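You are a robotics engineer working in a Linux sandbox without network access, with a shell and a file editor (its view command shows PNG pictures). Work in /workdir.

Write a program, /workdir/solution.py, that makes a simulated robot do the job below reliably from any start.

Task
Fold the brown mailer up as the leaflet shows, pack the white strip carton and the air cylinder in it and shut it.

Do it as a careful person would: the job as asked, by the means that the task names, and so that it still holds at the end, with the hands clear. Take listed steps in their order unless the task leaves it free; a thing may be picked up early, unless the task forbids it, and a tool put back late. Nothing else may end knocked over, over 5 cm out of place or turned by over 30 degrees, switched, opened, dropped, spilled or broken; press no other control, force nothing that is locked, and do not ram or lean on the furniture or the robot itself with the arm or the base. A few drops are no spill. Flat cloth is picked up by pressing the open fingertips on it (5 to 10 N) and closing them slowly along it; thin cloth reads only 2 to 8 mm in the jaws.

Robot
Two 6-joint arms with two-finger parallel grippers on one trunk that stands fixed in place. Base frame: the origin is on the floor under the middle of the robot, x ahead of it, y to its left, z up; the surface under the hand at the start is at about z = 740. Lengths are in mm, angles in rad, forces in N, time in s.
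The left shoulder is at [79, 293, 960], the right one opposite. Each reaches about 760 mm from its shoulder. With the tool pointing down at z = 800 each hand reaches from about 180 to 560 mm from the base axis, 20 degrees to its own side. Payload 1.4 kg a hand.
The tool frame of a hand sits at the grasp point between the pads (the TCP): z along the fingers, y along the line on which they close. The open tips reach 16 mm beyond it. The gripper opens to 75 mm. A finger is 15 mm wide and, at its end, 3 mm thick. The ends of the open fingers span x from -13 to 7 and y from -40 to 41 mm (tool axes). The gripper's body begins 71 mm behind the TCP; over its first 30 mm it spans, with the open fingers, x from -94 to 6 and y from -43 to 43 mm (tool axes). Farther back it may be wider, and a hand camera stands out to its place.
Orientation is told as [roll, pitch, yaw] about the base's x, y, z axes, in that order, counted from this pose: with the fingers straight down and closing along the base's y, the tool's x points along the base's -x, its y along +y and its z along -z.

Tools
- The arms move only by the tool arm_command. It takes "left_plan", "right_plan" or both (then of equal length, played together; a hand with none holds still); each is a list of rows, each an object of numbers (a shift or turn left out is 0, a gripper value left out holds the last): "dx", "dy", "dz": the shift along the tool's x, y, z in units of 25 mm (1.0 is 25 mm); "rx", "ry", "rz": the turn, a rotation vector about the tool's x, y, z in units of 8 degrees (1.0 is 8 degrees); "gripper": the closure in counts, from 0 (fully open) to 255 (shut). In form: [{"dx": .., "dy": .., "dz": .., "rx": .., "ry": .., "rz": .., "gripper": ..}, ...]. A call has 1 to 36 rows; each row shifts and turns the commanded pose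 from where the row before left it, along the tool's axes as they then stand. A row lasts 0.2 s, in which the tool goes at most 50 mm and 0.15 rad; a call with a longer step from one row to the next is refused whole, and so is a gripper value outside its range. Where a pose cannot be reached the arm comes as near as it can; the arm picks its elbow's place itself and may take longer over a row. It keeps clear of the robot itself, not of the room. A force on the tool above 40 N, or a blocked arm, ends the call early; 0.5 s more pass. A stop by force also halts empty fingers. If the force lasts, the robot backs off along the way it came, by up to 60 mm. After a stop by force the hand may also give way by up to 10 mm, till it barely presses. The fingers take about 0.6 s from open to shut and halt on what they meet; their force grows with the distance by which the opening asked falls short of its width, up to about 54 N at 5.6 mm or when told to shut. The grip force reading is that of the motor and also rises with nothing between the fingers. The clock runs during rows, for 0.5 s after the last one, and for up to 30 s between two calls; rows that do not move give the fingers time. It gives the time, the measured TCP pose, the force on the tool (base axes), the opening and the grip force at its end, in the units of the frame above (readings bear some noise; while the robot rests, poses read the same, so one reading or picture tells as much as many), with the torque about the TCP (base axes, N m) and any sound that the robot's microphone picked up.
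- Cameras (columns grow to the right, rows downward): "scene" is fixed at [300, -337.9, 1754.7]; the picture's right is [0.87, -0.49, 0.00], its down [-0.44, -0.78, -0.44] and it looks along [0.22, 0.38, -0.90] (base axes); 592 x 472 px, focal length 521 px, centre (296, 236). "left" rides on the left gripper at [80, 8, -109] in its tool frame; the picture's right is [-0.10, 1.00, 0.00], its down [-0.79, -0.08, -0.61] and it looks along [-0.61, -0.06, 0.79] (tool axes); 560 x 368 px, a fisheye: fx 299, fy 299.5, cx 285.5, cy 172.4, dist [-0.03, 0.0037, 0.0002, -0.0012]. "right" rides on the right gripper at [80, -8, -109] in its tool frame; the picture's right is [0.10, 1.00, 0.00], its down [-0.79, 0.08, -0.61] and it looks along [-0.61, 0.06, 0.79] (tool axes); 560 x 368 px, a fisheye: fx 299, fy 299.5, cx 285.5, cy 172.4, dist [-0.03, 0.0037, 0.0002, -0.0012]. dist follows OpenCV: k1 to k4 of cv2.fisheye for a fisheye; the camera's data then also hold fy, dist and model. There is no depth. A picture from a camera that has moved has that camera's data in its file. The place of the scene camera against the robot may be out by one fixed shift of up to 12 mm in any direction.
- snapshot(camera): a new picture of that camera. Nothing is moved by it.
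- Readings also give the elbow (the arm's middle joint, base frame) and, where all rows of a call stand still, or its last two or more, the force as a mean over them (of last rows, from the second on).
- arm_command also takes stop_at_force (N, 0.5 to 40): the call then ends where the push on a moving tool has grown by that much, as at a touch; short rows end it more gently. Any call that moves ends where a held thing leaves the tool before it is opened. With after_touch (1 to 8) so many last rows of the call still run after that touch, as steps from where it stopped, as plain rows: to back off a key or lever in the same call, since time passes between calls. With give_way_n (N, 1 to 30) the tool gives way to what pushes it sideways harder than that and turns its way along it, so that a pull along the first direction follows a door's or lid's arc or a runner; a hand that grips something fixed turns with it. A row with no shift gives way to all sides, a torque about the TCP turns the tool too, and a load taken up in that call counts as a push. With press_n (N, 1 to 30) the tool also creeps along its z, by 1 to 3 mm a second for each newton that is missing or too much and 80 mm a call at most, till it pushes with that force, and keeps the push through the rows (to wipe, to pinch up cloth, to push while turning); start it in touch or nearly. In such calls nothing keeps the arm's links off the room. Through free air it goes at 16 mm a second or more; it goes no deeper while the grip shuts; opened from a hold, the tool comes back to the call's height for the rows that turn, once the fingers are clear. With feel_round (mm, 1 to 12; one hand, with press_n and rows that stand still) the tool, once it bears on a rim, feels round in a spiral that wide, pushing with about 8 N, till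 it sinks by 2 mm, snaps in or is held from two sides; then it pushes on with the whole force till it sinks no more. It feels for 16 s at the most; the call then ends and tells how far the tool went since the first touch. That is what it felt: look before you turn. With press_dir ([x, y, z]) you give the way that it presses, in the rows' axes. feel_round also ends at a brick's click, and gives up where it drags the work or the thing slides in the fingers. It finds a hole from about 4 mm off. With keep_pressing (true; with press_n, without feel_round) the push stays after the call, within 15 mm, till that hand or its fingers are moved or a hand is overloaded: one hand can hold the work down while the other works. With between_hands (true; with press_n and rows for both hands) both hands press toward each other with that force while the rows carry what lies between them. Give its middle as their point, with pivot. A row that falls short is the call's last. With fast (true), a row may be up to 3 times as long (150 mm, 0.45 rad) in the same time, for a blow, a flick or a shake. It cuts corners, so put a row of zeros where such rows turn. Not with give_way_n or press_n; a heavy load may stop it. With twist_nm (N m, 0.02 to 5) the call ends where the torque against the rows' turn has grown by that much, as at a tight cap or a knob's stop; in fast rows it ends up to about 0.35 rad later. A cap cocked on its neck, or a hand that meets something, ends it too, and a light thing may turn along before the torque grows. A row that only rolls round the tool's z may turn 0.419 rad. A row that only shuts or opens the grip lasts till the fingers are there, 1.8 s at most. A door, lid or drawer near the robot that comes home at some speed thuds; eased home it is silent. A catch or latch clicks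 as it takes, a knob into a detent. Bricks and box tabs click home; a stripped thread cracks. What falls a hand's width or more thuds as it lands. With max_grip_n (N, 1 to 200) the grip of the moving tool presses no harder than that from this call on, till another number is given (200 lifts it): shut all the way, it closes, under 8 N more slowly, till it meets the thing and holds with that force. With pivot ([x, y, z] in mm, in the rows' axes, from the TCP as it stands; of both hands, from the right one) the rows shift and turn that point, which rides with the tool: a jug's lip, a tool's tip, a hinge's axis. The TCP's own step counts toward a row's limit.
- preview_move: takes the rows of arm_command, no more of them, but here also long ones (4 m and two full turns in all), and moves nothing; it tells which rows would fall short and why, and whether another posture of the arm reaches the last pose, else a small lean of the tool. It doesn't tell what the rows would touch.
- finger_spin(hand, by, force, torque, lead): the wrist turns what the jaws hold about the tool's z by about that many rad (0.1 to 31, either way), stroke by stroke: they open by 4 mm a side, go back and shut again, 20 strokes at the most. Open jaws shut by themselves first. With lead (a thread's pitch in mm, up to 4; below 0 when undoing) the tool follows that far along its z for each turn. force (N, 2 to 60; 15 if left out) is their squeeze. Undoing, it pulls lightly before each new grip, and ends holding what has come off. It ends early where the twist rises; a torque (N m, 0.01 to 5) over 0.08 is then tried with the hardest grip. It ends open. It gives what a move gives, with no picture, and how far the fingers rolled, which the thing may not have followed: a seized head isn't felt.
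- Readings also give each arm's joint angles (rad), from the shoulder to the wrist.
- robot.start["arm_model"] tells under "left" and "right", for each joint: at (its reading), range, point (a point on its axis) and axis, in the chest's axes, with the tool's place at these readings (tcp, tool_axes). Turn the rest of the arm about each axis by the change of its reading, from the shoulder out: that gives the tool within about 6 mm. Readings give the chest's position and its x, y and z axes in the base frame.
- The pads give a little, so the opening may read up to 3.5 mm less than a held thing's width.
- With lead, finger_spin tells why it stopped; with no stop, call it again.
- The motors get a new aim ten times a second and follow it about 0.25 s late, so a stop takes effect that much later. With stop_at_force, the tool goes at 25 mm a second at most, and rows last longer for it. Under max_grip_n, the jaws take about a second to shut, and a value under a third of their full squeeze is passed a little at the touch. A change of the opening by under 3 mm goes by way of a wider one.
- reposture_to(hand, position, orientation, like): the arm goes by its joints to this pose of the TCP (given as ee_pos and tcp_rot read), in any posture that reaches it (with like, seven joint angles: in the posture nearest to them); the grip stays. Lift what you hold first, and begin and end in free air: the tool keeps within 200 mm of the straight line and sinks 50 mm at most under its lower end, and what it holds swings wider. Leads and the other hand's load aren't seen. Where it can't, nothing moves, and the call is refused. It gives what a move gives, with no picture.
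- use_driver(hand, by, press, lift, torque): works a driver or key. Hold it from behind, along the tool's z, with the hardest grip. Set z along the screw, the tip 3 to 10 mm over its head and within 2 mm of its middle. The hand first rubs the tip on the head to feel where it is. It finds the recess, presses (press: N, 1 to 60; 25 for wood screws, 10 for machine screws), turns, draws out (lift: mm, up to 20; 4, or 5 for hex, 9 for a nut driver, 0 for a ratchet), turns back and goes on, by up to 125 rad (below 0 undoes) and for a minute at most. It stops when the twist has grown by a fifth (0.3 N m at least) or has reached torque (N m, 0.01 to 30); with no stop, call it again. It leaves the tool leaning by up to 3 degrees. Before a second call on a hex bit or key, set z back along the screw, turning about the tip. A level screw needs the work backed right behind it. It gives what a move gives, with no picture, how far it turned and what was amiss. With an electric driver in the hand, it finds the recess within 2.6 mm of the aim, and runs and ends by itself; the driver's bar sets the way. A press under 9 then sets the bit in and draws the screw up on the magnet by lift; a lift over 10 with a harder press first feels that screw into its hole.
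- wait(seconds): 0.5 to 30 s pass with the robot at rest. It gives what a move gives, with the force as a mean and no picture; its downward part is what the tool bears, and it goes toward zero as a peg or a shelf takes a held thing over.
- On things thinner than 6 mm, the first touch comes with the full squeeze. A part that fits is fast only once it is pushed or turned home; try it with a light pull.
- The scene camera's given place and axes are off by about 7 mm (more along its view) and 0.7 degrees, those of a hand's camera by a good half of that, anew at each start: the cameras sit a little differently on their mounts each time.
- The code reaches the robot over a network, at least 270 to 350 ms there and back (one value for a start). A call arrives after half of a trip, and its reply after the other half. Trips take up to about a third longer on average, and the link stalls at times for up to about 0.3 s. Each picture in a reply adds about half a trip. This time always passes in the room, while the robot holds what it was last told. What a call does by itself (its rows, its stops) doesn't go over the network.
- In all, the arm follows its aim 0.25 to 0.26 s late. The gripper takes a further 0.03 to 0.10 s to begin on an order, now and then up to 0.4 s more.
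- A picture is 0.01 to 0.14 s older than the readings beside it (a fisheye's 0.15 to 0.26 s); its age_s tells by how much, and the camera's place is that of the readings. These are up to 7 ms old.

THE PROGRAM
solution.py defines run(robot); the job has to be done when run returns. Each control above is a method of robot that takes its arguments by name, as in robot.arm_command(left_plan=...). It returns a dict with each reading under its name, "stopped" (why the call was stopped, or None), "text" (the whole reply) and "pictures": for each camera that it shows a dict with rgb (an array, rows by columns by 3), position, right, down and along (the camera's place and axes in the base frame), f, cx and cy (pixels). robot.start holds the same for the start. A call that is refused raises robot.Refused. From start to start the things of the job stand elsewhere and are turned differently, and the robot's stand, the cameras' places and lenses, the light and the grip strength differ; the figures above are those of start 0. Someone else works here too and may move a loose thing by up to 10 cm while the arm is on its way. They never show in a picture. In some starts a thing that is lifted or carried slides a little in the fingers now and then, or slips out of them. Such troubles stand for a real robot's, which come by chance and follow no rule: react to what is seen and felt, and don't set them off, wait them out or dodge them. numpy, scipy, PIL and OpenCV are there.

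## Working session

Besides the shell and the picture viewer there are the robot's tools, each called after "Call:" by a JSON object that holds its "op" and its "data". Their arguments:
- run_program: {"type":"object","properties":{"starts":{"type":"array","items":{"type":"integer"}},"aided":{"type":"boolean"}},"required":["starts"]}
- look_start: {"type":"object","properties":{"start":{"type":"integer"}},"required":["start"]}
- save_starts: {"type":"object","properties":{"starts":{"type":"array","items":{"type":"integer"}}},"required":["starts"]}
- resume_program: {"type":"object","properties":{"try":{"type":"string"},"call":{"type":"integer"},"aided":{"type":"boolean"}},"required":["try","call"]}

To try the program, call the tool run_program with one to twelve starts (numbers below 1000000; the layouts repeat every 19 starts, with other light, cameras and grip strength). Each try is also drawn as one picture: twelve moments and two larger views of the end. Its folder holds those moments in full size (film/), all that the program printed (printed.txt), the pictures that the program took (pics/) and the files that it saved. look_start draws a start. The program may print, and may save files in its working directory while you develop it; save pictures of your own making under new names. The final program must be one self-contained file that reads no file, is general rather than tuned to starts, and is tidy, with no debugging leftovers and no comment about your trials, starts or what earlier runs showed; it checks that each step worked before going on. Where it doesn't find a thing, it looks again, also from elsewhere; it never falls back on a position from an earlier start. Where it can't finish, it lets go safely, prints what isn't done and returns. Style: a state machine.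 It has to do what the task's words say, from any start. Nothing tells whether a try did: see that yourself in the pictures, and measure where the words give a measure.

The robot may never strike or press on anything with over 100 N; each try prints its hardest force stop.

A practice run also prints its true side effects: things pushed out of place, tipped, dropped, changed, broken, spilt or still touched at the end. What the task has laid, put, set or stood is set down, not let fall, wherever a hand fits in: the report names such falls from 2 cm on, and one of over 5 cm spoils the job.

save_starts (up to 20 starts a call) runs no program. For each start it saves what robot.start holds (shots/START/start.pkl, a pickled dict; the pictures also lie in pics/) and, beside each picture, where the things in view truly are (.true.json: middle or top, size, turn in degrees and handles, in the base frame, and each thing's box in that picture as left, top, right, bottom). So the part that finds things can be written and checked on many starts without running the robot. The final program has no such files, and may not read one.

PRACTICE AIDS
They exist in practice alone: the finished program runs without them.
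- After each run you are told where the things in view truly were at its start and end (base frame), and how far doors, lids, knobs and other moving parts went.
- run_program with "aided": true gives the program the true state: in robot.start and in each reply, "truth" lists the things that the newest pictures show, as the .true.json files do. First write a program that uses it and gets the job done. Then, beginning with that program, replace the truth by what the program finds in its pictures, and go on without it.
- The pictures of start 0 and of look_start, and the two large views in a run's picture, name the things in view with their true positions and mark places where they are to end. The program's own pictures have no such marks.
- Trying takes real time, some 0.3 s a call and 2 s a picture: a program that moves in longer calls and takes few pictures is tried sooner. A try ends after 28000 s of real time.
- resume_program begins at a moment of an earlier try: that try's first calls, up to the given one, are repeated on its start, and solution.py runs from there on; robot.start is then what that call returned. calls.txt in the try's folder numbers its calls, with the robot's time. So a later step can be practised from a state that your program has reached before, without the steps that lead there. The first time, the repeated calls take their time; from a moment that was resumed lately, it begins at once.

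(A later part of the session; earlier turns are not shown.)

Call:
{"op": "run_program", "data": {"starts": [224,234,105,199,202,209,225,229,233], "aided": true}}

```text
start 224: the program ran to its end; ended at 1494 s after 590 calls; force stops 0; side effects: none; picture: runs/071_start224/film.png
truly, at the start (base frame, mm): brown mailer middle [398.0, 80.0, 741.0], turned -59.0 degrees; white strip carton middle [493.0, -311.0, 750.0], turned 63.0 degrees; brown mailer inside top [401.0, 82.0, 743.0], turned -59.0 degrees; air cylinder middle [455.0, 320.0, 749.0], turned 66.0 degrees; brown mailer right front ear middle [387.0, -74.0, 741.0], turned to -0.0 degrees (shut 90.0, open 0.0); brown mailer front wall middle [321.0, 33.0, 741.0], turned to 0.0 degrees (shut 90.0, open 0.0); leaflet middle [295.0, 611.0, 873.0], turned 180.0 degrees; brown mailer right outer wall middle [468.0, -36.0, 741.0], turned to -0.0 degrees (shut 90.0, open 0.0); brown mailer right wall top middle [486.0, -66.0, 741.0], turned to 0.0 degrees (shut 90.0, open 0.0); brown mailer right inner wall middle [503.0, -95.0, 741.0], turned to 0.0 degrees (shut 90.0, open 0.0); brown mailer left front ear middle [256.0, 142.0, 741.0], turned to -0.0 degrees (shut 90.0, open 0.0); brown mailer right back ear middle [539.0, 18.0, 741.0], turned to 0.0 degrees (shut 90.0, open 0.0); brown mailer back wall middle [475.0, 127.0, 741.0], turned to -0.0 degrees (shut 90.0, open 0.0); brown mailer left outer wall middle [328.0, 195.0, 741.0], turned to -0.0 degrees (shut 90.0, open 0.0); brown mailer left inner wall middle [292.0, 254.0, 741.0], turned to 0.0 degrees (shut 90.0, open 0.0); brown mailer left wall top middle [310.0, 225.0, 741.0], turned to 0.0 degrees (shut 90.0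, open 0.0)
truly, at the end (base frame, mm): brown mailer middle [403.0, 19.0, 741.0], turned -91.0 degrees; leaflet middle [295.0, 611.0, 873.0], turned 180.0 degrees; green plug gauge middle [482.0, -528.0, 782.0], turned -90.0 degrees; red plug gauge middle [482.0, -458.0, 782.0], turned -90.0 degrees; brown mailer left wall top middle [404.0, 119.0, 805.0], turned to 78.3 degrees (shut 90.0, open 0.0); yellow oil bottle middle [512.0, -602.0, 790.0], turned -90.0 degrees; brown mailer left front ear middle [368.0, 120.0, 775.0], turned to 89.5 degrees (shut 90.0, open 0.0); brown mailer left outer wall middle [405.0, 123.0, 773.0], turned to 89.6 degrees (shut 90.0, open 0.0); brown mailer left inner wall middle [404.0, 116.0, 775.0], turned to 101.0 degrees (shut 90.0, open 0.0)
truly, parts that move: brown mailer right front ear turns from 90 (shut) to 0 (open) degrees: -0 at the start, -12.4 to 153.4 on the way, 89.5 at the end; brown mailer front wall turns from 90 (shut) to 0 (open) degrees: 0 at the start, 0 to 140.8 on the way, 83.4 at the end; brown mailer right outer wall turns from 90 (shut) to 0 (open) degrees: -0 at the start, -0 to 90.5 on the way, 89.6 at the end; brown mailer right wall top turns from 90 (shut) to 0 (open) degrees: 0 at the start, -0.1 to 80.2 on the way, 78.4 at the end; brown mailer right inner wall turns from 90 (shut) to 0 (open) degrees: 0 at the start, 0 to 136.9 on the way, 100.8 at the end; brown mailer left front ear turns from 90 (shut) to 0 (open) degrees: -0 at the start, -12.4 to 144.5 on the way, 89.5 at the end; brown mailer right back ear turns from 90 (shut) to 0 (open) degrees: 0 at the start, -8.2 to 135.6 on the way, 89.5 at the end; brown mailer back wall turns from 90 (shut) to 0 (open) degrees: -0 at the start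, -0 to 138.8 on the way, 86.8 at the end
END shut t=1494 ['M(403,19,-1.0)', 'LBe=90', 'LFe=90', 'Li=101', 'Lo=90', 'Lt=78', 'Lw=89']

start 234: the program ran to its end; ended at 1467 s after 594 calls; force stops 0; side effects: none; picture: runs/071_start234/film.png
truly, at the start (base frame, mm): brown mailer middle [302.0, 124.0, 742.0], turned -57.0 degrees; white strip carton middle [429.0, -245.0, 750.0], turned -133.0 degrees; brown mailer inside top [305.0, 126.0, 743.0], turned -57.0 degrees; air cylinder middle [419.0, 320.0, 752.0], turned -64.0 degrees; green plug gauge middle [432.0, -478.0, 782.0], turned -90.0 degrees; red plug gauge middle [432.0, -408.0, 782.0], turned -90.0 degrees; leaflet middle [245.0, 661.0, 873.0], turned 180.0 degrees; yellow oil bottle middle [462.0, -552.0, 790.0], turned -90.0 degrees; brown mailer left inner wall middle [190.0, 295.0, 742.0], turned to -0.0 degrees (shut 90.0, open 0.0); brown mailer left wall top middle [209.0, 266.0, 742.0], turned to -0.0 degrees (shut 90.0, open 0.0); brown mailer left back ear middle [307.0, 279.0, 742.0], turned to 0.0 degrees (shut 90.0, open 0.0); brown mailer left lid wing middle [389.0, 320.0, 741.0], turned to -0.0 degrees (shut 90.0, open 0.0); brown mailer left outer wall middle [228.0, 237.0, 742.0], turned to 0.0 degrees (shut 90.0, open 0.0); brown mailer left front ear middle [158.0, 180.0, 741.0], turned to 0.0 degrees (shut 90.0, open 0.0); brown mailer lid middle [452.0, 223.0, 741.0], turned to -0.0 degrees (shut 90.0, open 0.0); brown mailer back wall middle [378.0, 174.0, 741.0], turned to -0.0 degrees (shut 90.0, open 0.0)
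truly, at the end (base frame, mm): brown mailer middle [398.0, 9.0, 741.0], turned -93.0 degrees; green plug gauge middle [432.0, -478.0, 782.0], turned -90.0 degrees; leaflet middle [245.0, 661.0, 873.0], turned 180.0 degrees; yellow oil bottle middle [462.0, -552.0, 790.0], turned -90.0 degrees; red plug gauge middle [432.0, -408.0, 782.0], turned -90.0 degrees; brown mailer left wall top middle [404.0, 109.0, 805.0], turned to 78.3 degrees (shut 90.0, open 0.0); brown mailer left front ear middle [367.0, 111.0, 774.0], turned to 89.5 degrees (shut 90.0, open 0.0); brown mailer left outer wall middle [404.0, 112.0, 773.0], turned to 89.6 degrees (shut 90.0, open 0.0)
truly, parts that move: brown mailer left inner wall turns from 90 (shut) to 0 (open) degrees: -0 at the start, -0.8 to 128.1 on the way, 100.9 at the end; brown mailer left wall top turns from 90 (shut) to 0 (open) degrees: -0 at the start, -0.6 to 80.3 on the way, 78.3 at the end; brown mailer left back ear turns from 90 (shut) to 0 (open) degrees: 0 at the start, -7.7 to 139.4 on the way, 89.5 at the end; brown mailer left lid wing turns from 90 (shut) to 0 (open) degrees: -0 at the start, -0 to 144 on the way, 89.1 at the end; brown mailer left outer wall turns from 90 (shut) to 0 (open) degrees: 0 at the start, 0 to 90.4 on the way, 89.6 at the end; brown mailer left front ear turns from 90 (shut) to 0 (open) degrees: 0 at the start, -8.2 to 148 on the way, 89.5 at the end; brown mailer lid turns from 90 (shut) to 0 (open) degrees: -0 at the start, -0 to 94.7 on the way, 94.6 at the end; brown mailer back wall turns from 90 (shut) to 0 (open) degrees: -0 at the start, -0.1 to 138.6 on the way, 87.7 at the end
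END shut t=1467 ['M(398,9,-3.0)', 'LBe=90', 'LFe=90', 'Li=101', 'Lo=90', 'Lt=78', 'Lw=89']

start 105: the program ran to its end; ended at 1636 s after 660 calls; force stops 1, the hardest at 40 N; side effects: none; picture: runs/071_start105/film.png
truly, at the start (base frame, mm): brown mailer middle [421.0, -210.0, 741.0], turned -72.0 degrees; white strip carton middle [613.0, -381.0, 750.0], turned 14.0 degrees; brown mailer inside top [425.0, -209.0, 743.0], turned -72.0 degrees; air cylinder middle [569.0, 239.0, 749.0], turned 120.0 degrees; leaflet middle [345.0, 511.0, 873.0], turned 180.0 degrees; green plug gauge middle [532.0, -628.0, 782.0], turned -90.0 degrees; red plug gauge middle [532.0, -558.0, 782.0], turned -90.0 degrees; brown mailer right front ear middle [375.0, -358.0, 741.0], turned to -0.0 degrees (shut 90.0, open 0.0); brown mailer right inner wall middle [483.0, -405.0, 741.0], turned to 0.0 degrees (shut 90.0, open 0.0); yellow oil bottle middle [562.0, -702.0, 790.0], turned -90.0 degrees; brown mailer right wall top middle [473.0, -372.0, 741.0], turned to 0.0 degrees (shut 90.0, open 0.0); brown mailer right outer wall middle [462.0, -339.0, 741.0], turned to -0.0 degrees (shut 90.0, open 0.0); brown mailer front wall middle [335.0, -238.0, 741.0], turned to 0.0 degrees (shut 90.0, open 0.0)
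truly, at the end (base frame, mm): brown mailer middle [380.0, 31.0, 741.0], turned -88.0 degrees; leaflet middle [347.0, 521.0, 873.0], turned -178.0 degrees; brown mailer left wall top middle [377.0, 131.0, 805.0], turned to 75.3 degrees (shut 90.0, open 0.0); brown mailer left front ear middle [340.0, 130.0, 775.0], turned to 89.5 degrees (shut 90.0, open 0.0); brown mailer left outer wall middle [377.0, 134.0, 773.0], turned to 89.7 degrees (shut 90.0, open 0.0); red plug gauge middle [532.0, -558.0, 782.0], turned -90.0 degrees; green plug gauge middle [532.0, -628.0, 782.0], turned -90.0 degrees
truly, parts that move: brown mailer right front ear turns from 90 (shut) to 0 (open) degrees: -0 at the start, -13.5 to 152.2 on the way, 89.8 at the end; brown mailer right inner wall turns from 90 (shut) to 0 (open) degrees: 0 at the start, 0 to 137.4 on the way, 100.1 at the end; brown mailer right wall top turns from 90 (shut) to 0 (open) degrees: 0 at the start, 0 to 80.9 on the way, 79.2 at the end; brown mailer right outer wall turns from 90 (shut) to 0 (open) degrees: -0 at the start, -0 to 90.5 on the way, 89.7 at the end; brown mailer front wall turns from 90 (shut) to 0 (open) degrees: 0 at the start, 0 to 141.3 on the way, 83.4 at the end; brown mailer left inner wall turns from 90 (shut) to 0 (open) degrees: 0 at the start, 0 to 126.1 on the way, 103.8 at the end; brown mailer right back ear turns from 90 (shut) to 0 (open) degrees: 0 at the start, -8.7 to 135.2 on the way, 89.5 at the end; brown mailer back wall turns from 90 (shut) to 0 (open) degrees: -0 at the start, -0 to 139.1 on the way, 91.2 at the end
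TROUBLE 108 turn_blank a move was cut short (stopped in row 17 (left hand): the force on the tool passed its limit at 40 N  [('turn_blank', 1410), ('drag', 1393), ('go', 376)]
END shut t=1636 ['M(380,31,2.0)', 'LFe=90', 'Li=104', 'Lo=90', 'Lt=75', 'Lw=89']

start 199: the program ran to its end; ended at 919 s after 391 calls; force stops 0; side effects: white strip carton was let fall 4 cm into its place; picture: runs/071_start199/film.png
truly, at the start (base frame, mm): brown mailer middle [433.0, 15.0, 741.0], turned -61.0 degrees; white strip carton middle [575.0, -217.0, 752.0], turned 112.0 degrees; brown mailer inside top [436.0, 17.0, 743.0], turned -61.0 degrees; air cylinder middle [496.0, 403.0, 749.0], turned 145.0 degrees; green plug gauge middle [532.0, -478.0, 782.0], turned -90.0 degrees; red plug gauge middle [532.0, -408.0, 782.0], turned -90.0 degrees; leaflet middle [345.0, 661.0, 873.0], turned 180.0 degrees; yellow oil bottle middle [562.0, -552.0, 790.0], turned -90.0 degrees; brown mailer left inner wall middle [333.0, 193.0, 741.0], turned to 0.0 degrees (shut 90.0, open 0.0); brown mailer right front ear middle [417.0, -138.0, 741.0], turned to -0.0 degrees (shut 90.0, open 0.0); brown mailer right inner wall middle [533.0, -163.0, 741.0], turned to -0.0 degrees (shut 90.0, open 0.0); brown mailer left wall top middle [350.0, 164.0, 741.0], turned to 0.0 degrees (shut 90.0, open 0.0); brown mailer right wall top middle [516.0, -133.0, 741.0], turned to -0.0 degrees (shut 90.0, open 0.0)
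truly, at the end (base frame, mm): brown mailer middle [382.0, 15.0, 741.0], turned -87.0 degrees; white strip carton middle [413.0, 12.0, 753.0], turned 90.0 degrees; brown mailer inside top [386.0, 16.0, 743.0], turned -87.0 degrees; air cylinder middle [360.0, 15.0, 752.0], turned 94.0 degrees; brown mailer left wall top middle [376.0, 116.0, 805.0], turned to 79.4 degrees (shut 90.0, open 0.0); brown mailer right wall top middle [387.0, -85.0, 805.0], turned to 78.5 degrees (shut 90.0, open 0.0); brown mailer left lid wing middle [441.0, 134.0, 862.0], turned to 1.0 degrees (shut 90.0, open 0.0); brown mailer right lid wing middle [454.0, -96.0, 862.0], turned to 0.1 degrees (shut 90.0, open 0.0); brown mailer left front ear middle [340.0, 113.0, 774.0], turned to 89.5 degrees (shut 90.0, open 0.0); brown mailer right front ear middle [351.0, -87.0, 774.0], turned to 89.5 degrees (shut 90.0, open 0.0); brown mailer left outer wall middle [376.0, 119.0, 773.0], turned to 89.6 degrees (shut 90.0, open 0.0); brown mailer right outer wall middle [387.0, -88.0, 773.0], turned to 89.6 degrees (shut 90.0, open 0.0); brown mailer left inner wall middle [376.0, 112.0, 775.0], turned to 99.9 degrees (shut 90.0, open 0.0); brown mailer right inner wall middle [387.0, -81.0, 775.0], turned to 100.7 degrees (shut 90.0, open 0.0); brown mailer left back ear middle [412.0, 117.0, 774.0], turned to 89.5 degrees (shut 90.0, open 0.0); brown mailer right back ear middle [423.0, -83.0, 774.0], turned to 89.5 degrees (shut 90.0, open 0.0)
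truly, parts that move: brown mailer left inner wall turns from 90 (shut) to 0 (open) degrees: 0 at the start, 0 to 128.5 on the way, 99.9 at the end; brown mailer right front ear turns from 90 (shut) to 0 (open) degrees: -0 at the start, -7.1 to 145.2 on the way, 89.5 at the end; brown mailer right inner wall turns from 90 (shut) to 0 (open) degrees: -0 at the start, -0.1 to 133.6 on the way, 100.7 at the end; brown mailer left wall top turns from 90 (shut) to 0 (open) degrees: 0 at the start, 0 to 81.9 on the way, 79.4 at the end; brown mailer right wall top turns from 90 (shut) to 0 (open) degrees: -0 at the start, -0.1 to 80.6 on the way, 78.5 at the end; brown mailer left back ear turns from 90 (shut) to 0 (open) degrees: 0 at the start, -9 to 140.5 on the way, 89.5 at the end; brown mailer left outer wall turns from 90 (shut) to 0 (open) degrees: -0 at the start, -0.8 to 90.5 on the way, 89.6 at the end; brown mailer left lid wing turns from 90 (shut) to 0 (open) degrees: 0 at the start, 0 to 5 on the way, 1 at the end
FORCED drop carton -27 85
FORCED drop cylinder 60 85
END wing left t=919 ['M(382,15,3.0)', 'LBe=90', 'LFe=90', 'Li=100', 'Lo=90', 'Lt=79', 'Lw=1', 'RBe=90', 'RFe=90', 'Ri=101', 'Ro=90', 'Rt=78']

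start 202: the program ran to its end; ended at 1339 s after 562 calls; force stops 1, the hardest at 40 N; side effects: sp strips was dropped, not set down; white strip carton was let fall 15 cm into its place; air cylinder was let fall 5 cm into its place; picture: runs/071_start202/film.png
truly, at the start (base frame, mm): brown mailer middle [295.0, -13.0, 741.0], turned -88.0 degrees; white strip carton middle [498.0, -335.0, 750.0], turned -36.0 degrees; brown mailer inside top [299.0, -12.0, 743.0], turned -88.0 degrees; air cylinder middle [407.0, 323.0, 749.0], turned 85.0 degrees; green plug gauge middle [432.0, -528.0, 782.0], turned -90.0 degrees; red plug gauge middle [432.0, -458.0, 782.0], turned -90.0 degrees; yellow oil bottle middle [462.0, -602.0, 790.0], turned -90.0 degrees; brown mailer left front ear middle [202.0, 111.0, 741.0], turned to -0.0 degrees (shut 90.0, open 0.0); brown mailer left outer wall middle [290.0, 122.0, 741.0], turned to -0.0 degrees (shut 90.0, open 0.0); brown mailer left wall top middle [289.0, 157.0, 741.0], turned to 0.0 degrees (shut 90.0, open 0.0); brown mailer left inner wall middle [288.0, 191.0, 741.0], turned to 0.0 degrees (shut 90.0, open 0.0); brown mailer front wall middle [204.0, -15.0, 741.0], turned to 0.0 degrees (shut 90.0, open 0.0); brown mailer left back ear middle [380.0, 116.0, 741.0], turned to 0.0 degrees (shut 90.0, open 0.0); brown mailer back wall middle [385.0, -10.0, 741.0], turned to -0.0 degrees (shut 90.0, open 0.0); brown mailer left lid wing middle [471.0, 108.0, 741.0], turned to 0.0 degrees (shut 90.0, open 0.0); brown mailer right front ear middle [210.0, -141.0, 741.0], turned to -0.0 degrees (shut 90.0, open 0.0)
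truly, at the end (base frame, mm): brown mailer middle [403.0, 13.0, 741.0], turned -107.0 degrees; white strip carton middle [430.0, -7.0, 753.0], turned 73.0 degrees; brown mailer inside top [407.0, 12.0, 743.0], turned -107.0 degrees; air cylinder middle [405.0, 48.0, 752.0], turned -110.0 degrees; leaflet middle [245.0, 611.0, 873.0], turned 180.0 degrees; green plug gauge middle [432.0, -528.0, 782.0], turned -90.0 degrees; red plug gauge middle [432.0, -458.0, 782.0], turned -90.0 degrees; yellow oil bottle middle [462.0, -602.0, 790.0], turned -90.0 degrees; brown mailer left lid wing middle [499.0, 105.0, 862.0], turned to 5.6 degrees (shut 90.0, open 0.0); brown mailer left wall top middle [432.0, 109.0, 805.0], turned to 75.2 degrees (shut 90.0, open 0.0); brown mailer left front ear middle [397.0, 119.0, 775.0], turned to 89.9 degrees (shut 90.0, open 0.0); brown mailer left outer wall middle [433.0, 112.0, 773.0], turned to 89.7 degrees (shut 90.0, open 0.0); brown mailer left inner wall middle [431.0, 106.0, 775.0], turned to 103.9 degrees (shut 90.0, open 0.0)
truly, parts that move: brown mailer left front ear turns from 90 (shut) to 0 (open) degrees: -0 at the start, -6.6 to 149.2 on the way, 89.9 at the end; brown mailer left outer wall turns from 90 (shut) to 0 (open) degrees: -0 at the start, -0 to 90.5 on the way, 89.7 at the end; brown mailer left wall top turns from 90 (shut) to 0 (open) degrees: 0 at the start, -0.1 to 80.2 on the way, 75.2 at the end; brown mailer left inner wall turns from 90 (shut) to 0 (open) degrees: 0 at the start, -0.1 to 131.7 on the way, 103.9 at the end; brown mailer front wall turns from 90 (shut) to 0 (open) degrees: 0 at the start, 0 to 138.1 on the way, 82.9 at the end; brown mailer left back ear turns from 90 (shut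) to 0 (open) degrees: 0 at the start, -8.8 to 146.6 on the way, 89.9 at the end; brown mailer back wall turns from 90 (shut) to 0 (open) degrees: -0 at the start, -0 to 139.1 on the way, 82.9 at the end; brown mailer left lid wing turns from 90 (shut) to 0 (open) degrees: 0 at the start, 0 to 12.7 on the way, 5.6 at the end
TROUBLE 60 turn_blank a move was cut short (stopped in row 12 (left hand): the force on the tool passed its limit at 40 N  [('turn_blank', 1410), ('drag', 1393), ('go', 376)]
FORCED drop carton -55 85
TROUBLE 339 pack carton the carton lies out of reach [('pack', 1868), ('_t', 2168), ('transfer', 1301)]
TROUBLE 390 pack carton the front wall was missed [('pack', 1863), ('ready', 1637), ('slide', 1595)]
FORCED drop cylinder 85 85
TROUBLE 467 pack cylinder row 1 steps farther than a row can; nothing moved [('pack', 1868), ('_t', 2168), ('transfer', 1301)]
TROUBLE 515 pack cylinder the cylinder could not be picked up [('pack', 1868), ('_t', 2168), ('transfer', 1301)]
TROUBLE 556 pack cylinder a move was cut short (stopped in row 4 (left hand): the arm was blocked (forearm on something outsid [('pack', 1868), ('_t', 2168), ('transfer', 1301)]
END wing left t=1338 ['M(403,13,-17.0)', 'LFe=90', 'Li=104', 'Lo=90', 'Lt=75', 'Lw=6']

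start 209: the program ran to its end; ended at 913 s after 385 calls; force stops 0; side effects: air cylinder was let fall 4 cm into its place; picture: runs/071_start209/film.png
truly, at the start (base frame, mm): brown mailer middle [430.0, 6.0, 741.0], turned -116.0 degrees; white strip carton middle [627.0, -292.0, 750.0], turned -51.0 degrees; brown mailer inside top [433.0, 5.0, 743.0], turned -116.0 degrees; air cylinder middle [553.0, 355.0, 749.0], turned -72.0 degrees; leaflet middle [345.0, 661.0, 873.0], turned 180.0 degrees; green plug gauge middle [532.0, -478.0, 782.0], turned -90.0 degrees; red plug gauge middle [532.0, -408.0, 782.0], turned -90.0 degrees; yellow oil bottle middle [562.0, -552.0, 790.0], turned -90.0 degrees; brown mailer right inner wall middle [339.0, -176.0, 741.0], turned to 0.0 degrees (shut 90.0, open 0.0); brown mailer right wall top middle [354.0, -146.0, 741.0], turned to 0.0 degrees (shut 90.0, open 0.0); brown mailer right outer wall middle [370.0, -114.0, 741.0], turned to -0.0 degrees (shut 90.0, open 0.0); brown mailer right back ear middle [454.0, -146.0, 741.0], turned to 0.0 degrees (shut 90.0, open 0.0); brown mailer left front ear middle [406.0, 159.0, 741.0], turned to -0.0 degrees (shut 90.0, open 0.0)
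truly, at the end (base frame, mm): brown mailer middle [410.0, 3.0, 741.0], turned -87.0 degrees; white strip carton middle [434.0, 14.0, 753.0], turned 92.0 degrees; brown mailer inside top [414.0, 3.0, 743.0], turned -87.0 degrees; air cylinder middle [389.0, -14.0, 752.0], turned -87.0 degrees; brown mailer right wall top middle [416.0, -97.0, 805.0], turned to 87.7 degrees (shut 90.0, open 0.0); brown mailer left wall top middle [405.0, 103.0, 805.0], turned to 79.1 degrees (shut 90.0, open 0.0); brown mailer right lid wing middle [482.0, -108.0, 862.0], turned to 0.1 degrees (shut 90.0, open 0.0); brown mailer left front ear middle [369.0, 101.0, 774.0], turned to 89.5 degrees (shut 90.0, open 0.0); brown mailer right front ear middle [380.0, -99.0, 774.0], turned to 89.5 degrees (shut 90.0, open 0.0); brown mailer left lid wing middle [469.0, 122.0, 862.0], turned to 1.0 degrees (shut 90.0, open 0.0); brown mailer right outer wall middle [416.0, -100.0, 773.0], turned to 89.5 degrees (shut 90.0, open 0.0); brown mailer left outer wall middle [404.0, 106.0, 773.0], turned to 89.6 degrees (shut 90.0, open 0.0); brown mailer right inner wall middle [416.0, -93.0, 774.0], turned to 91.6 degrees (shut 90.0, open 0.0); brown mailer left inner wall middle [405.0, 99.0, 775.0], turned to 100.2 degrees (shut 90.0, open 0.0); brown mailer right back ear middle [452.0, -95.0, 774.0], turned to 89.5 degrees (shut 90.0, open 0.0); brown mailer left back ear middle [440.0, 105.0, 774.0], turned to 89.5 degrees (shut 90.0, open 0.0)
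truly, parts that move: brown mailer right inner wall turns from 90 (shut) to 0 (open) degrees: 0 at the start, -0.1 to 134.4 on the way, 91.6 at the end; brown mailer right wall top turns from 90 (shut) to 0 (open) degrees: 0 at the start, 0 to 89 on the way, 87.7 at the end; brown mailer right outer wall turns from 90 (shut) to 0 (open) degrees: -0 at the start, -0 to 90.5 on the way, 89.5 at the end; brown mailer right back ear turns from 90 (shut) to 0 (open) degrees: 0 at the start, -9.9 to 133.6 on the way, 89.5 at the end; brown mailer left front ear turns from 90 (shut) to 0 (open) degrees: -0 at the start, -6.6 to 150 on the way, 89.5 at the end; brown mailer left outer wall turns from 90 (shut) to 0 (open) degrees: -0 at the start, -0.7 to 90.7 on the way, 89.6 at the end; brown mailer left wall top turns from 90 (shut) to 0 (open) degrees: 0 at the start, 0 to 80.6 on the way, 79.1 at the end; brown mailer left back ear turns from 90 (shut) to 0 (open) degrees: 0 at the start, -9.9 to 149.4 on the way, 89.5 at the end
FORCED drop carton -85 85
FORCED drop cylinder 0 40
END wing left t=912 ['M(410,3,3.0)', 'LBe=90', 'LFe=90', 'Li=100', 'Lo=90', 'Lt=79', 'Lw=1', 'RBe=90', 'RFe=90', 'Ri=92', 'Ro=90', 'Rt=88']

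start 225: the program ran to its end; ended at 1136 s after 460 calls; force stops 0; side effects: none; picture: runs/071_start225/film.png
truly, at the start (base frame, mm): brown mailer middle [349.0, -28.0, 741.0], turned -73.0 degrees; white strip carton middle [549.0, -312.0, 750.0], turned -122.0 degrees; brown mailer inside top [353.0, -26.0, 743.0], turned -73.0 degrees; air cylinder middle [518.0, 346.0, 749.0], turned -21.0 degrees; brown mailer left wall top middle [299.0, 135.0, 741.0], turned to 0.0 degrees (shut 90.0, open 0.0); brown mailer left inner wall middle [289.0, 168.0, 741.0], turned to 0.0 degrees (shut 90.0, open 0.0); brown mailer left outer wall middle [310.0, 102.0, 741.0], turned to -0.0 degrees (shut 90.0, open 0.0); brown mailer left back ear middle [397.0, 119.0, 741.0], turned to 0.0 degrees (shut 90.0, open 0.0); brown mailer left front ear middle [227.0, 67.0, 741.0], turned to -0.0 degrees (shut 90.0, open 0.0); red plug gauge middle [482.0, -508.0, 782.0], turned -90.0 degrees; brown mailer left lid wing middle [488.0, 135.0, 741.0], turned to 0.0 degrees (shut 90.0, open 0.0); brown mailer back wall middle [436.0, -1.0, 741.0], turned to -0.0 degrees (shut 90.0, open 0.0); brown mailer front wall middle [263.0, -54.0, 741.0], turned to 0.0 degrees (shut 90.0, open 0.0); green plug gauge middle [482.0, -578.0, 782.0], turned -90.0 degrees; brown mailer lid middle [521.0, 25.0, 741.0], turned to -0.0 degrees (shut 90.0, open 0.0); brown mailer right inner wall middle [409.0, -223.0, 741.0], turned to 0.0 degrees (shut 90.0, open 0.0)
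truly, at the end (base frame, mm): brown mailer middle [373.0, 7.0, 741.0], turned -90.0 degrees; white strip carton middle [398.0, 11.0, 753.0], turned 91.0 degrees; brown mailer inside top [377.0, 7.0, 743.0], turned -90.0 degrees; air cylinder middle [350.0, 42.0, 752.0], turned -91.0 degrees; brown mailer left wall top middle [373.0, 107.0, 805.0], turned to 76.4 degrees (shut 90.0, open 0.0); brown mailer right wall top middle [373.0, -94.0, 805.0], turned to 77.0 degrees (shut 90.0, open 0.0); brown mailer left lid wing middle [439.0, 122.0, 862.0], turned to 0.9 degrees (shut 90.0, open 0.0); brown mailer right lid wing middle [439.0, -109.0, 862.0], turned to 0.1 degrees (shut 90.0, open 0.0); brown mailer left front ear middle [337.0, 107.0, 775.0], turned to 89.5 degrees (shut 90.0, open 0.0); brown mailer right front ear middle [337.0, -94.0, 775.0], turned to 89.5 degrees (shut 90.0, open 0.0); brown mailer left outer wall middle [373.0, 110.0, 773.0], turned to 89.7 degrees (shut 90.0, open 0.0); brown mailer right outer wall middle [373.0, -97.0, 773.0], turned to 89.6 degrees (shut 90.0, open 0.0); brown mailer left inner wall middle [373.0, 103.0, 775.0], turned to 102.8 degrees (shut 90.0, open 0.0); brown mailer right inner wall middle [373.0, -90.0, 775.0], turned to 102.2 degrees (shut 90.0, open 0.0); brown mailer left back ear middle [409.0, 107.0, 774.0], turned to 89.5 degrees (shut 90.0, open 0.0); brown mailer right back ear middle [410.0, -93.0, 774.0], turned to 89.5 degrees (shut 90.0, open 0.0)
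truly, parts that move: brown mailer left wall top turns from 90 (shut) to 0 (open) degrees: 0 at the start, 0 to 80.3 on the way, 76.4 at the end; brown mailer left inner wall turns from 90 (shut) to 0 (open) degrees: 0 at the start, 0 to 128.5 on the way, 102.8 at the end; brown mailer left outer wall turns from 90 (shut) to 0 (open) degrees: -0 at the start, -0 to 90.5 on the way, 89.7 at the end; brown mailer left back ear turns from 90 (shut) to 0 (open) degrees: 0 at the start, -8 to 142.3 on the way, 89.5 at the end; brown mailer left front ear turns from 90 (shut) to 0 (open) degrees: -0 at the start, -8.9 to 149.4 on the way, 89.5 at the end; brown mailer left lid wing turns from 90 (shut) to 0 (open) degrees: 0 at the start, 0 to 4.9 on the way, 0.9 at the end; brown mailer back wall turns from 90 (shut) to 0 (open) degrees: -0 at the start, -0 to 138.7 on the way, 83.8 at the end; brown mailer front wall turns from 90 (shut) to 0 (open) degrees: 0 at the start, 0 to 139.1 on the way, 83.3 at the end
FORCED drop carton -125 85
FORCED drop cylinder 72 85
END wing left t=1135 ['M(373,7,0.0)', 'LBe=90', 'LFe=90', 'Li=103', 'Lo=90', 'Lt=76', 'Lw=1', 'RBe=90', 'RFe=90', 'Ri=102', 'Ro=90', 'Rt=77']

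start 229: the program ran to its end; ended at 1084 s after 473 calls; force stops 0; side effects: white strip carton was let fall 4 cm into its place; picture: runs/071_start229/film.png
truly, at the start (base frame, mm): brown mailer middle [396.0, -80.0, 741.0], turned -123.0 degrees; white strip carton middle [562.0, -358.0, 750.0], turned 16.0 degrees; brown mailer inside top [399.0, -82.0, 743.0], turned -123.0 degrees; air cylinder middle [551.0, 249.0, 749.0], turned 42.0 degrees; brown mailer left front ear middle [389.0, 74.0, 741.0], turned to -0.0 degrees (shut 90.0, open 0.0); brown mailer front wall middle [320.0, -31.0, 741.0], turned to 0.0 degrees (shut 90.0, open 0.0); brown mailer left outer wall middle [469.0, 33.0, 741.0], turned to -0.0 degrees (shut 90.0, open 0.0); brown mailer left wall top middle [488.0, 63.0, 741.0], turned to 0.0 degrees (shut 90.0, open 0.0); brown mailer left inner wall middle [507.0, 91.0, 741.0], turned to 0.0 degrees (shut 90.0, open 0.0); green plug gauge middle [532.0, -578.0, 782.0], turned -90.0 degrees; red plug gauge middle [532.0, -508.0, 782.0], turned -90.0 degrees; brown mailer right front ear middle [252.0, -138.0, 741.0], turned to -0.0 degrees (shut 90.0, open 0.0); brown mailer left back ear middle [539.0, -22.0, 741.0], turned to 0.0 degrees (shut 90.0, open 0.0); yellow oil bottle middle [562.0, -652.0, 790.0], turned -90.0 degrees; brown mailer back wall middle [472.0, -129.0, 741.0], turned to -0.0 degrees (shut 90.0, open 0.0); brown mailer right outer wall middle [323.0, -193.0, 741.0], turned to -0.0 degrees (shut 90.0, open 0.0)
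truly, at the end (base frame, mm): brown mailer middle [400.0, 2.0, 741.0], turned -89.0 degrees; white strip carton middle [431.0, -6.0, 753.0], turned 89.0 degrees; brown mailer inside top [404.0, 2.0, 743.0], turned -89.0 degrees; air cylinder middle [379.0, -14.0, 752.0], turned -90.0 degrees; brown mailer left wall top middle [398.0, 103.0, 805.0], turned to 80.4 degrees (shut 90.0, open 0.0); brown mailer left lid wing middle [464.0, 118.0, 862.0], turned to 1.2 degrees (shut 90.0, open 0.0); brown mailer right wall top middle [401.0, -98.0, 805.0], turned to 79.7 degrees (shut 90.0, open 0.0); brown mailer left front ear middle [362.0, 102.0, 774.0], turned to 89.6 degrees (shut 90.0, open 0.0); brown mailer right lid wing middle [467.0, -112.0, 862.0], turned to 0.1 degrees (shut 90.0, open 0.0); brown mailer left outer wall middle [398.0, 106.0, 773.0], turned to 89.6 degrees (shut 90.0, open 0.0); brown mailer right front ear middle [365.0, -98.0, 774.0], turned to 89.5 degrees (shut 90.0, open 0.0); brown mailer left inner wall middle [398.0, 99.0, 775.0], turned to 98.8 degrees (shut 90.0, open 0.0); brown mailer right outer wall middle [401.0, -101.0, 773.0], turned to 89.6 degrees (shut 90.0, open 0.0); brown mailer right inner wall middle [401.0, -94.0, 775.0], turned to 99.6 degrees (shut 90.0, open 0.0); brown mailer left back ear middle [434.0, 103.0, 774.0], turned to 89.5 degrees (shut 90.0, open 0.0); brown mailer right back ear middle [437.0, -97.0, 774.0], turned to 89.5 degrees (shut 90.0, open 0.0)
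truly, parts that move: brown mailer left front ear turns from 90 (shut) to 0 (open) degrees: -0 at the start, -7.5 to 150.3 on the way, 89.6 at the end; brown mailer front wall turns from 90 (shut) to 0 (open) degrees: 0 at the start, 0 to 138.5 on the way, 83.4 at the end; brown mailer left outer wall turns from 90 (shut) to 0 (open) degrees: -0 at the start, -0.6 to 90.6 on the way, 89.6 at the end; brown mailer left wall top turns from 90 (shut) to 0 (open) degrees: 0 at the start, 0 to 81.4 on the way, 80.4 at the end; brown mailer left inner wall turns from 90 (shut) to 0 (open) degrees: 0 at the start, -0.1 to 131.3 on the way, 98.8 at the end; brown mailer right front ear turns from 90 (shut) to 0 (open) degrees: -0 at the start, -7.5 to 146.4 on the way, 89.5 at the end; brown mailer left back ear turns from 90 (shut) to 0 (open) degrees: 0 at the start, -9.4 to 152 on the way, 89.5 at the end; brown mailer back wall turns from 90 (shut) to 0 (open) degrees: -0 at the start, -0 to 139.4 on the way, 84 at the end
FORCED drop carton 0 45
FORCED drop cylinder 120 85
TROUBLE 389 pack cylinder the cylinder was not found [('pack', 1868), ('_t', 2168), ('transfer', 1320)]
TROUBLE 429 pack cylinder the cylinder was not found [('pack', 1868), ('_t', 2168), ('transfer', 1301)]
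END wing left t=1083 ['M(400,2,1.0)', 'LBe=90', 'LFe=90', 'Li=99', 'Lo=90', 'Lt=80', 'Lw=1', 'RBe=90', 'RFe=90', 'Ri=100', 'Ro=90', 'Rt=80']

start 233: the program ran to its end; ended at 1348 s after 564 calls; force stops 0; side effects: sp cylinder was dropped, not set down; white strip carton was let fall 4 cm into its place; air cylinder was let fall 5 cm into its place; picture: runs/071_start233/film.png
truly, at the start (base frame, mm): brown mailer middle [429.0, -18.0, 742.0], turned -124.0 degrees; white strip carton middle [568.0, -300.0, 752.0], turned 80.0 degrees; brown mailer inside top [432.0, -20.0, 743.0], turned -124.0 degrees; air cylinder middle [364.0, 274.0, 749.0], turned 88.0 degrees; brown mailer front wall middle [354.0, 33.0, 742.0], turned to 0.0 degrees (shut 90.0, open 0.0); brown mailer left front ear middle [426.0, 137.0, 742.0], turned to -0.0 degrees (shut 90.0, open 0.0); brown mailer right front ear middle [284.0, -72.0, 741.0], turned to 0.0 degrees (shut 90.0, open 0.0); brown mailer left outer wall middle [505.0, 94.0, 742.0], turned to -0.0 degrees (shut 90.0, open 0.0); green plug gauge middle [532.0, -578.0, 782.0], turned -90.0 degrees; red plug gauge middle [532.0, -508.0, 782.0], turned -90.0 degrees; brown mailer left wall top middle [524.0, 122.0, 742.0], turned to -0.0 degrees (shut 90.0, open 0.0); brown mailer left inner wall middle [544.0, 151.0, 742.0], turned to -0.0 degrees (shut 90.0, open 0.0); brown mailer right outer wall middle [353.0, -129.0, 741.0], turned to 0.0 degrees (shut 90.0, open 0.0); yellow oil bottle middle [562.0, -652.0, 790.0], turned -90.0 degrees; brown mailer back wall middle [503.0, -69.0, 742.0], turned to -0.0 degrees (shut 90.0, open 0.0); brown mailer left back ear middle [573.0,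 36.0, 742.0], turned to 0.0 degrees (shut 90.0, open 0.0)
truly, at the end (base frame, mm): brown mailer middle [425.0, -83.0, 741.0], turned -89.0 degrees; white strip carton middle [438.0, -83.0, 753.0], turned -97.0 degrees; brown mailer inside top [429.0, -83.0, 743.0], turned -89.0 degrees; air cylinder middle [403.0, -49.0, 752.0], turned -97.0 degrees; leaflet middle [345.0, 561.0, 873.0], turned 180.0 degrees; green plug gauge middle [532.0, -578.0, 782.0], turned -90.0 degrees; red plug gauge middle [532.0, -508.0, 782.0], turned -90.0 degrees
truly, parts that move: brown mailer front wall turns from 90 (shut) to 0 (open) degrees: 0 at the start, 0 to 138.4 on the way, 91.1 at the end; brown mailer left front ear turns from 90 (shut) to 0 (open) degrees: -0 at the start, -7.4 to 149.7 on the way, 89.5 at the end; brown mailer right front ear turns from 90 (shut) to 0 (open) degrees: 0 at the start, -7.4 to 147.3 on the way, 89.5 at the end; brown mailer left outer wall turns from 90 (shut) to 0 (open) degrees: -0 at the start, -0.7 to 90.5 on the way, 89.7 at the end; brown mailer left wall top turns from 90 (shut) to 0 (open) degrees: -0 at the start, -0 to 80.1 on the way, 76.9 at the end; brown mailer left inner wall turns from 90 (shut) to 0 (open) degrees: -0 at the start, -0.1 to 131.6 on the way, 102.3 at the end; brown mailer right outer wall turns from 90 (shut) to 0 (open) degrees: 0 at the start, 0 to 90.4 on the way, 89.7 at the end; brown mailer back wall turns from 90 (shut) to 0 (open) degrees: -0 at the start, -0 to 139 on the way, 83.5 at the end
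FORCED drop carton -40 85
FORCED drop cylinder 95 85
TROUBLE 497 pack cylinder the cylinder could not be picked up [('pack', 1868), ('_t', 2168), ('transfer', 1301)]
TROUBLE 561 pack cylinder the cylinder could not be picked up [('pack', 1866), ('bring_near', 1820), ('_t', 2168)]
END wing left t=1347 ['M(425,-83,1.0)']
```

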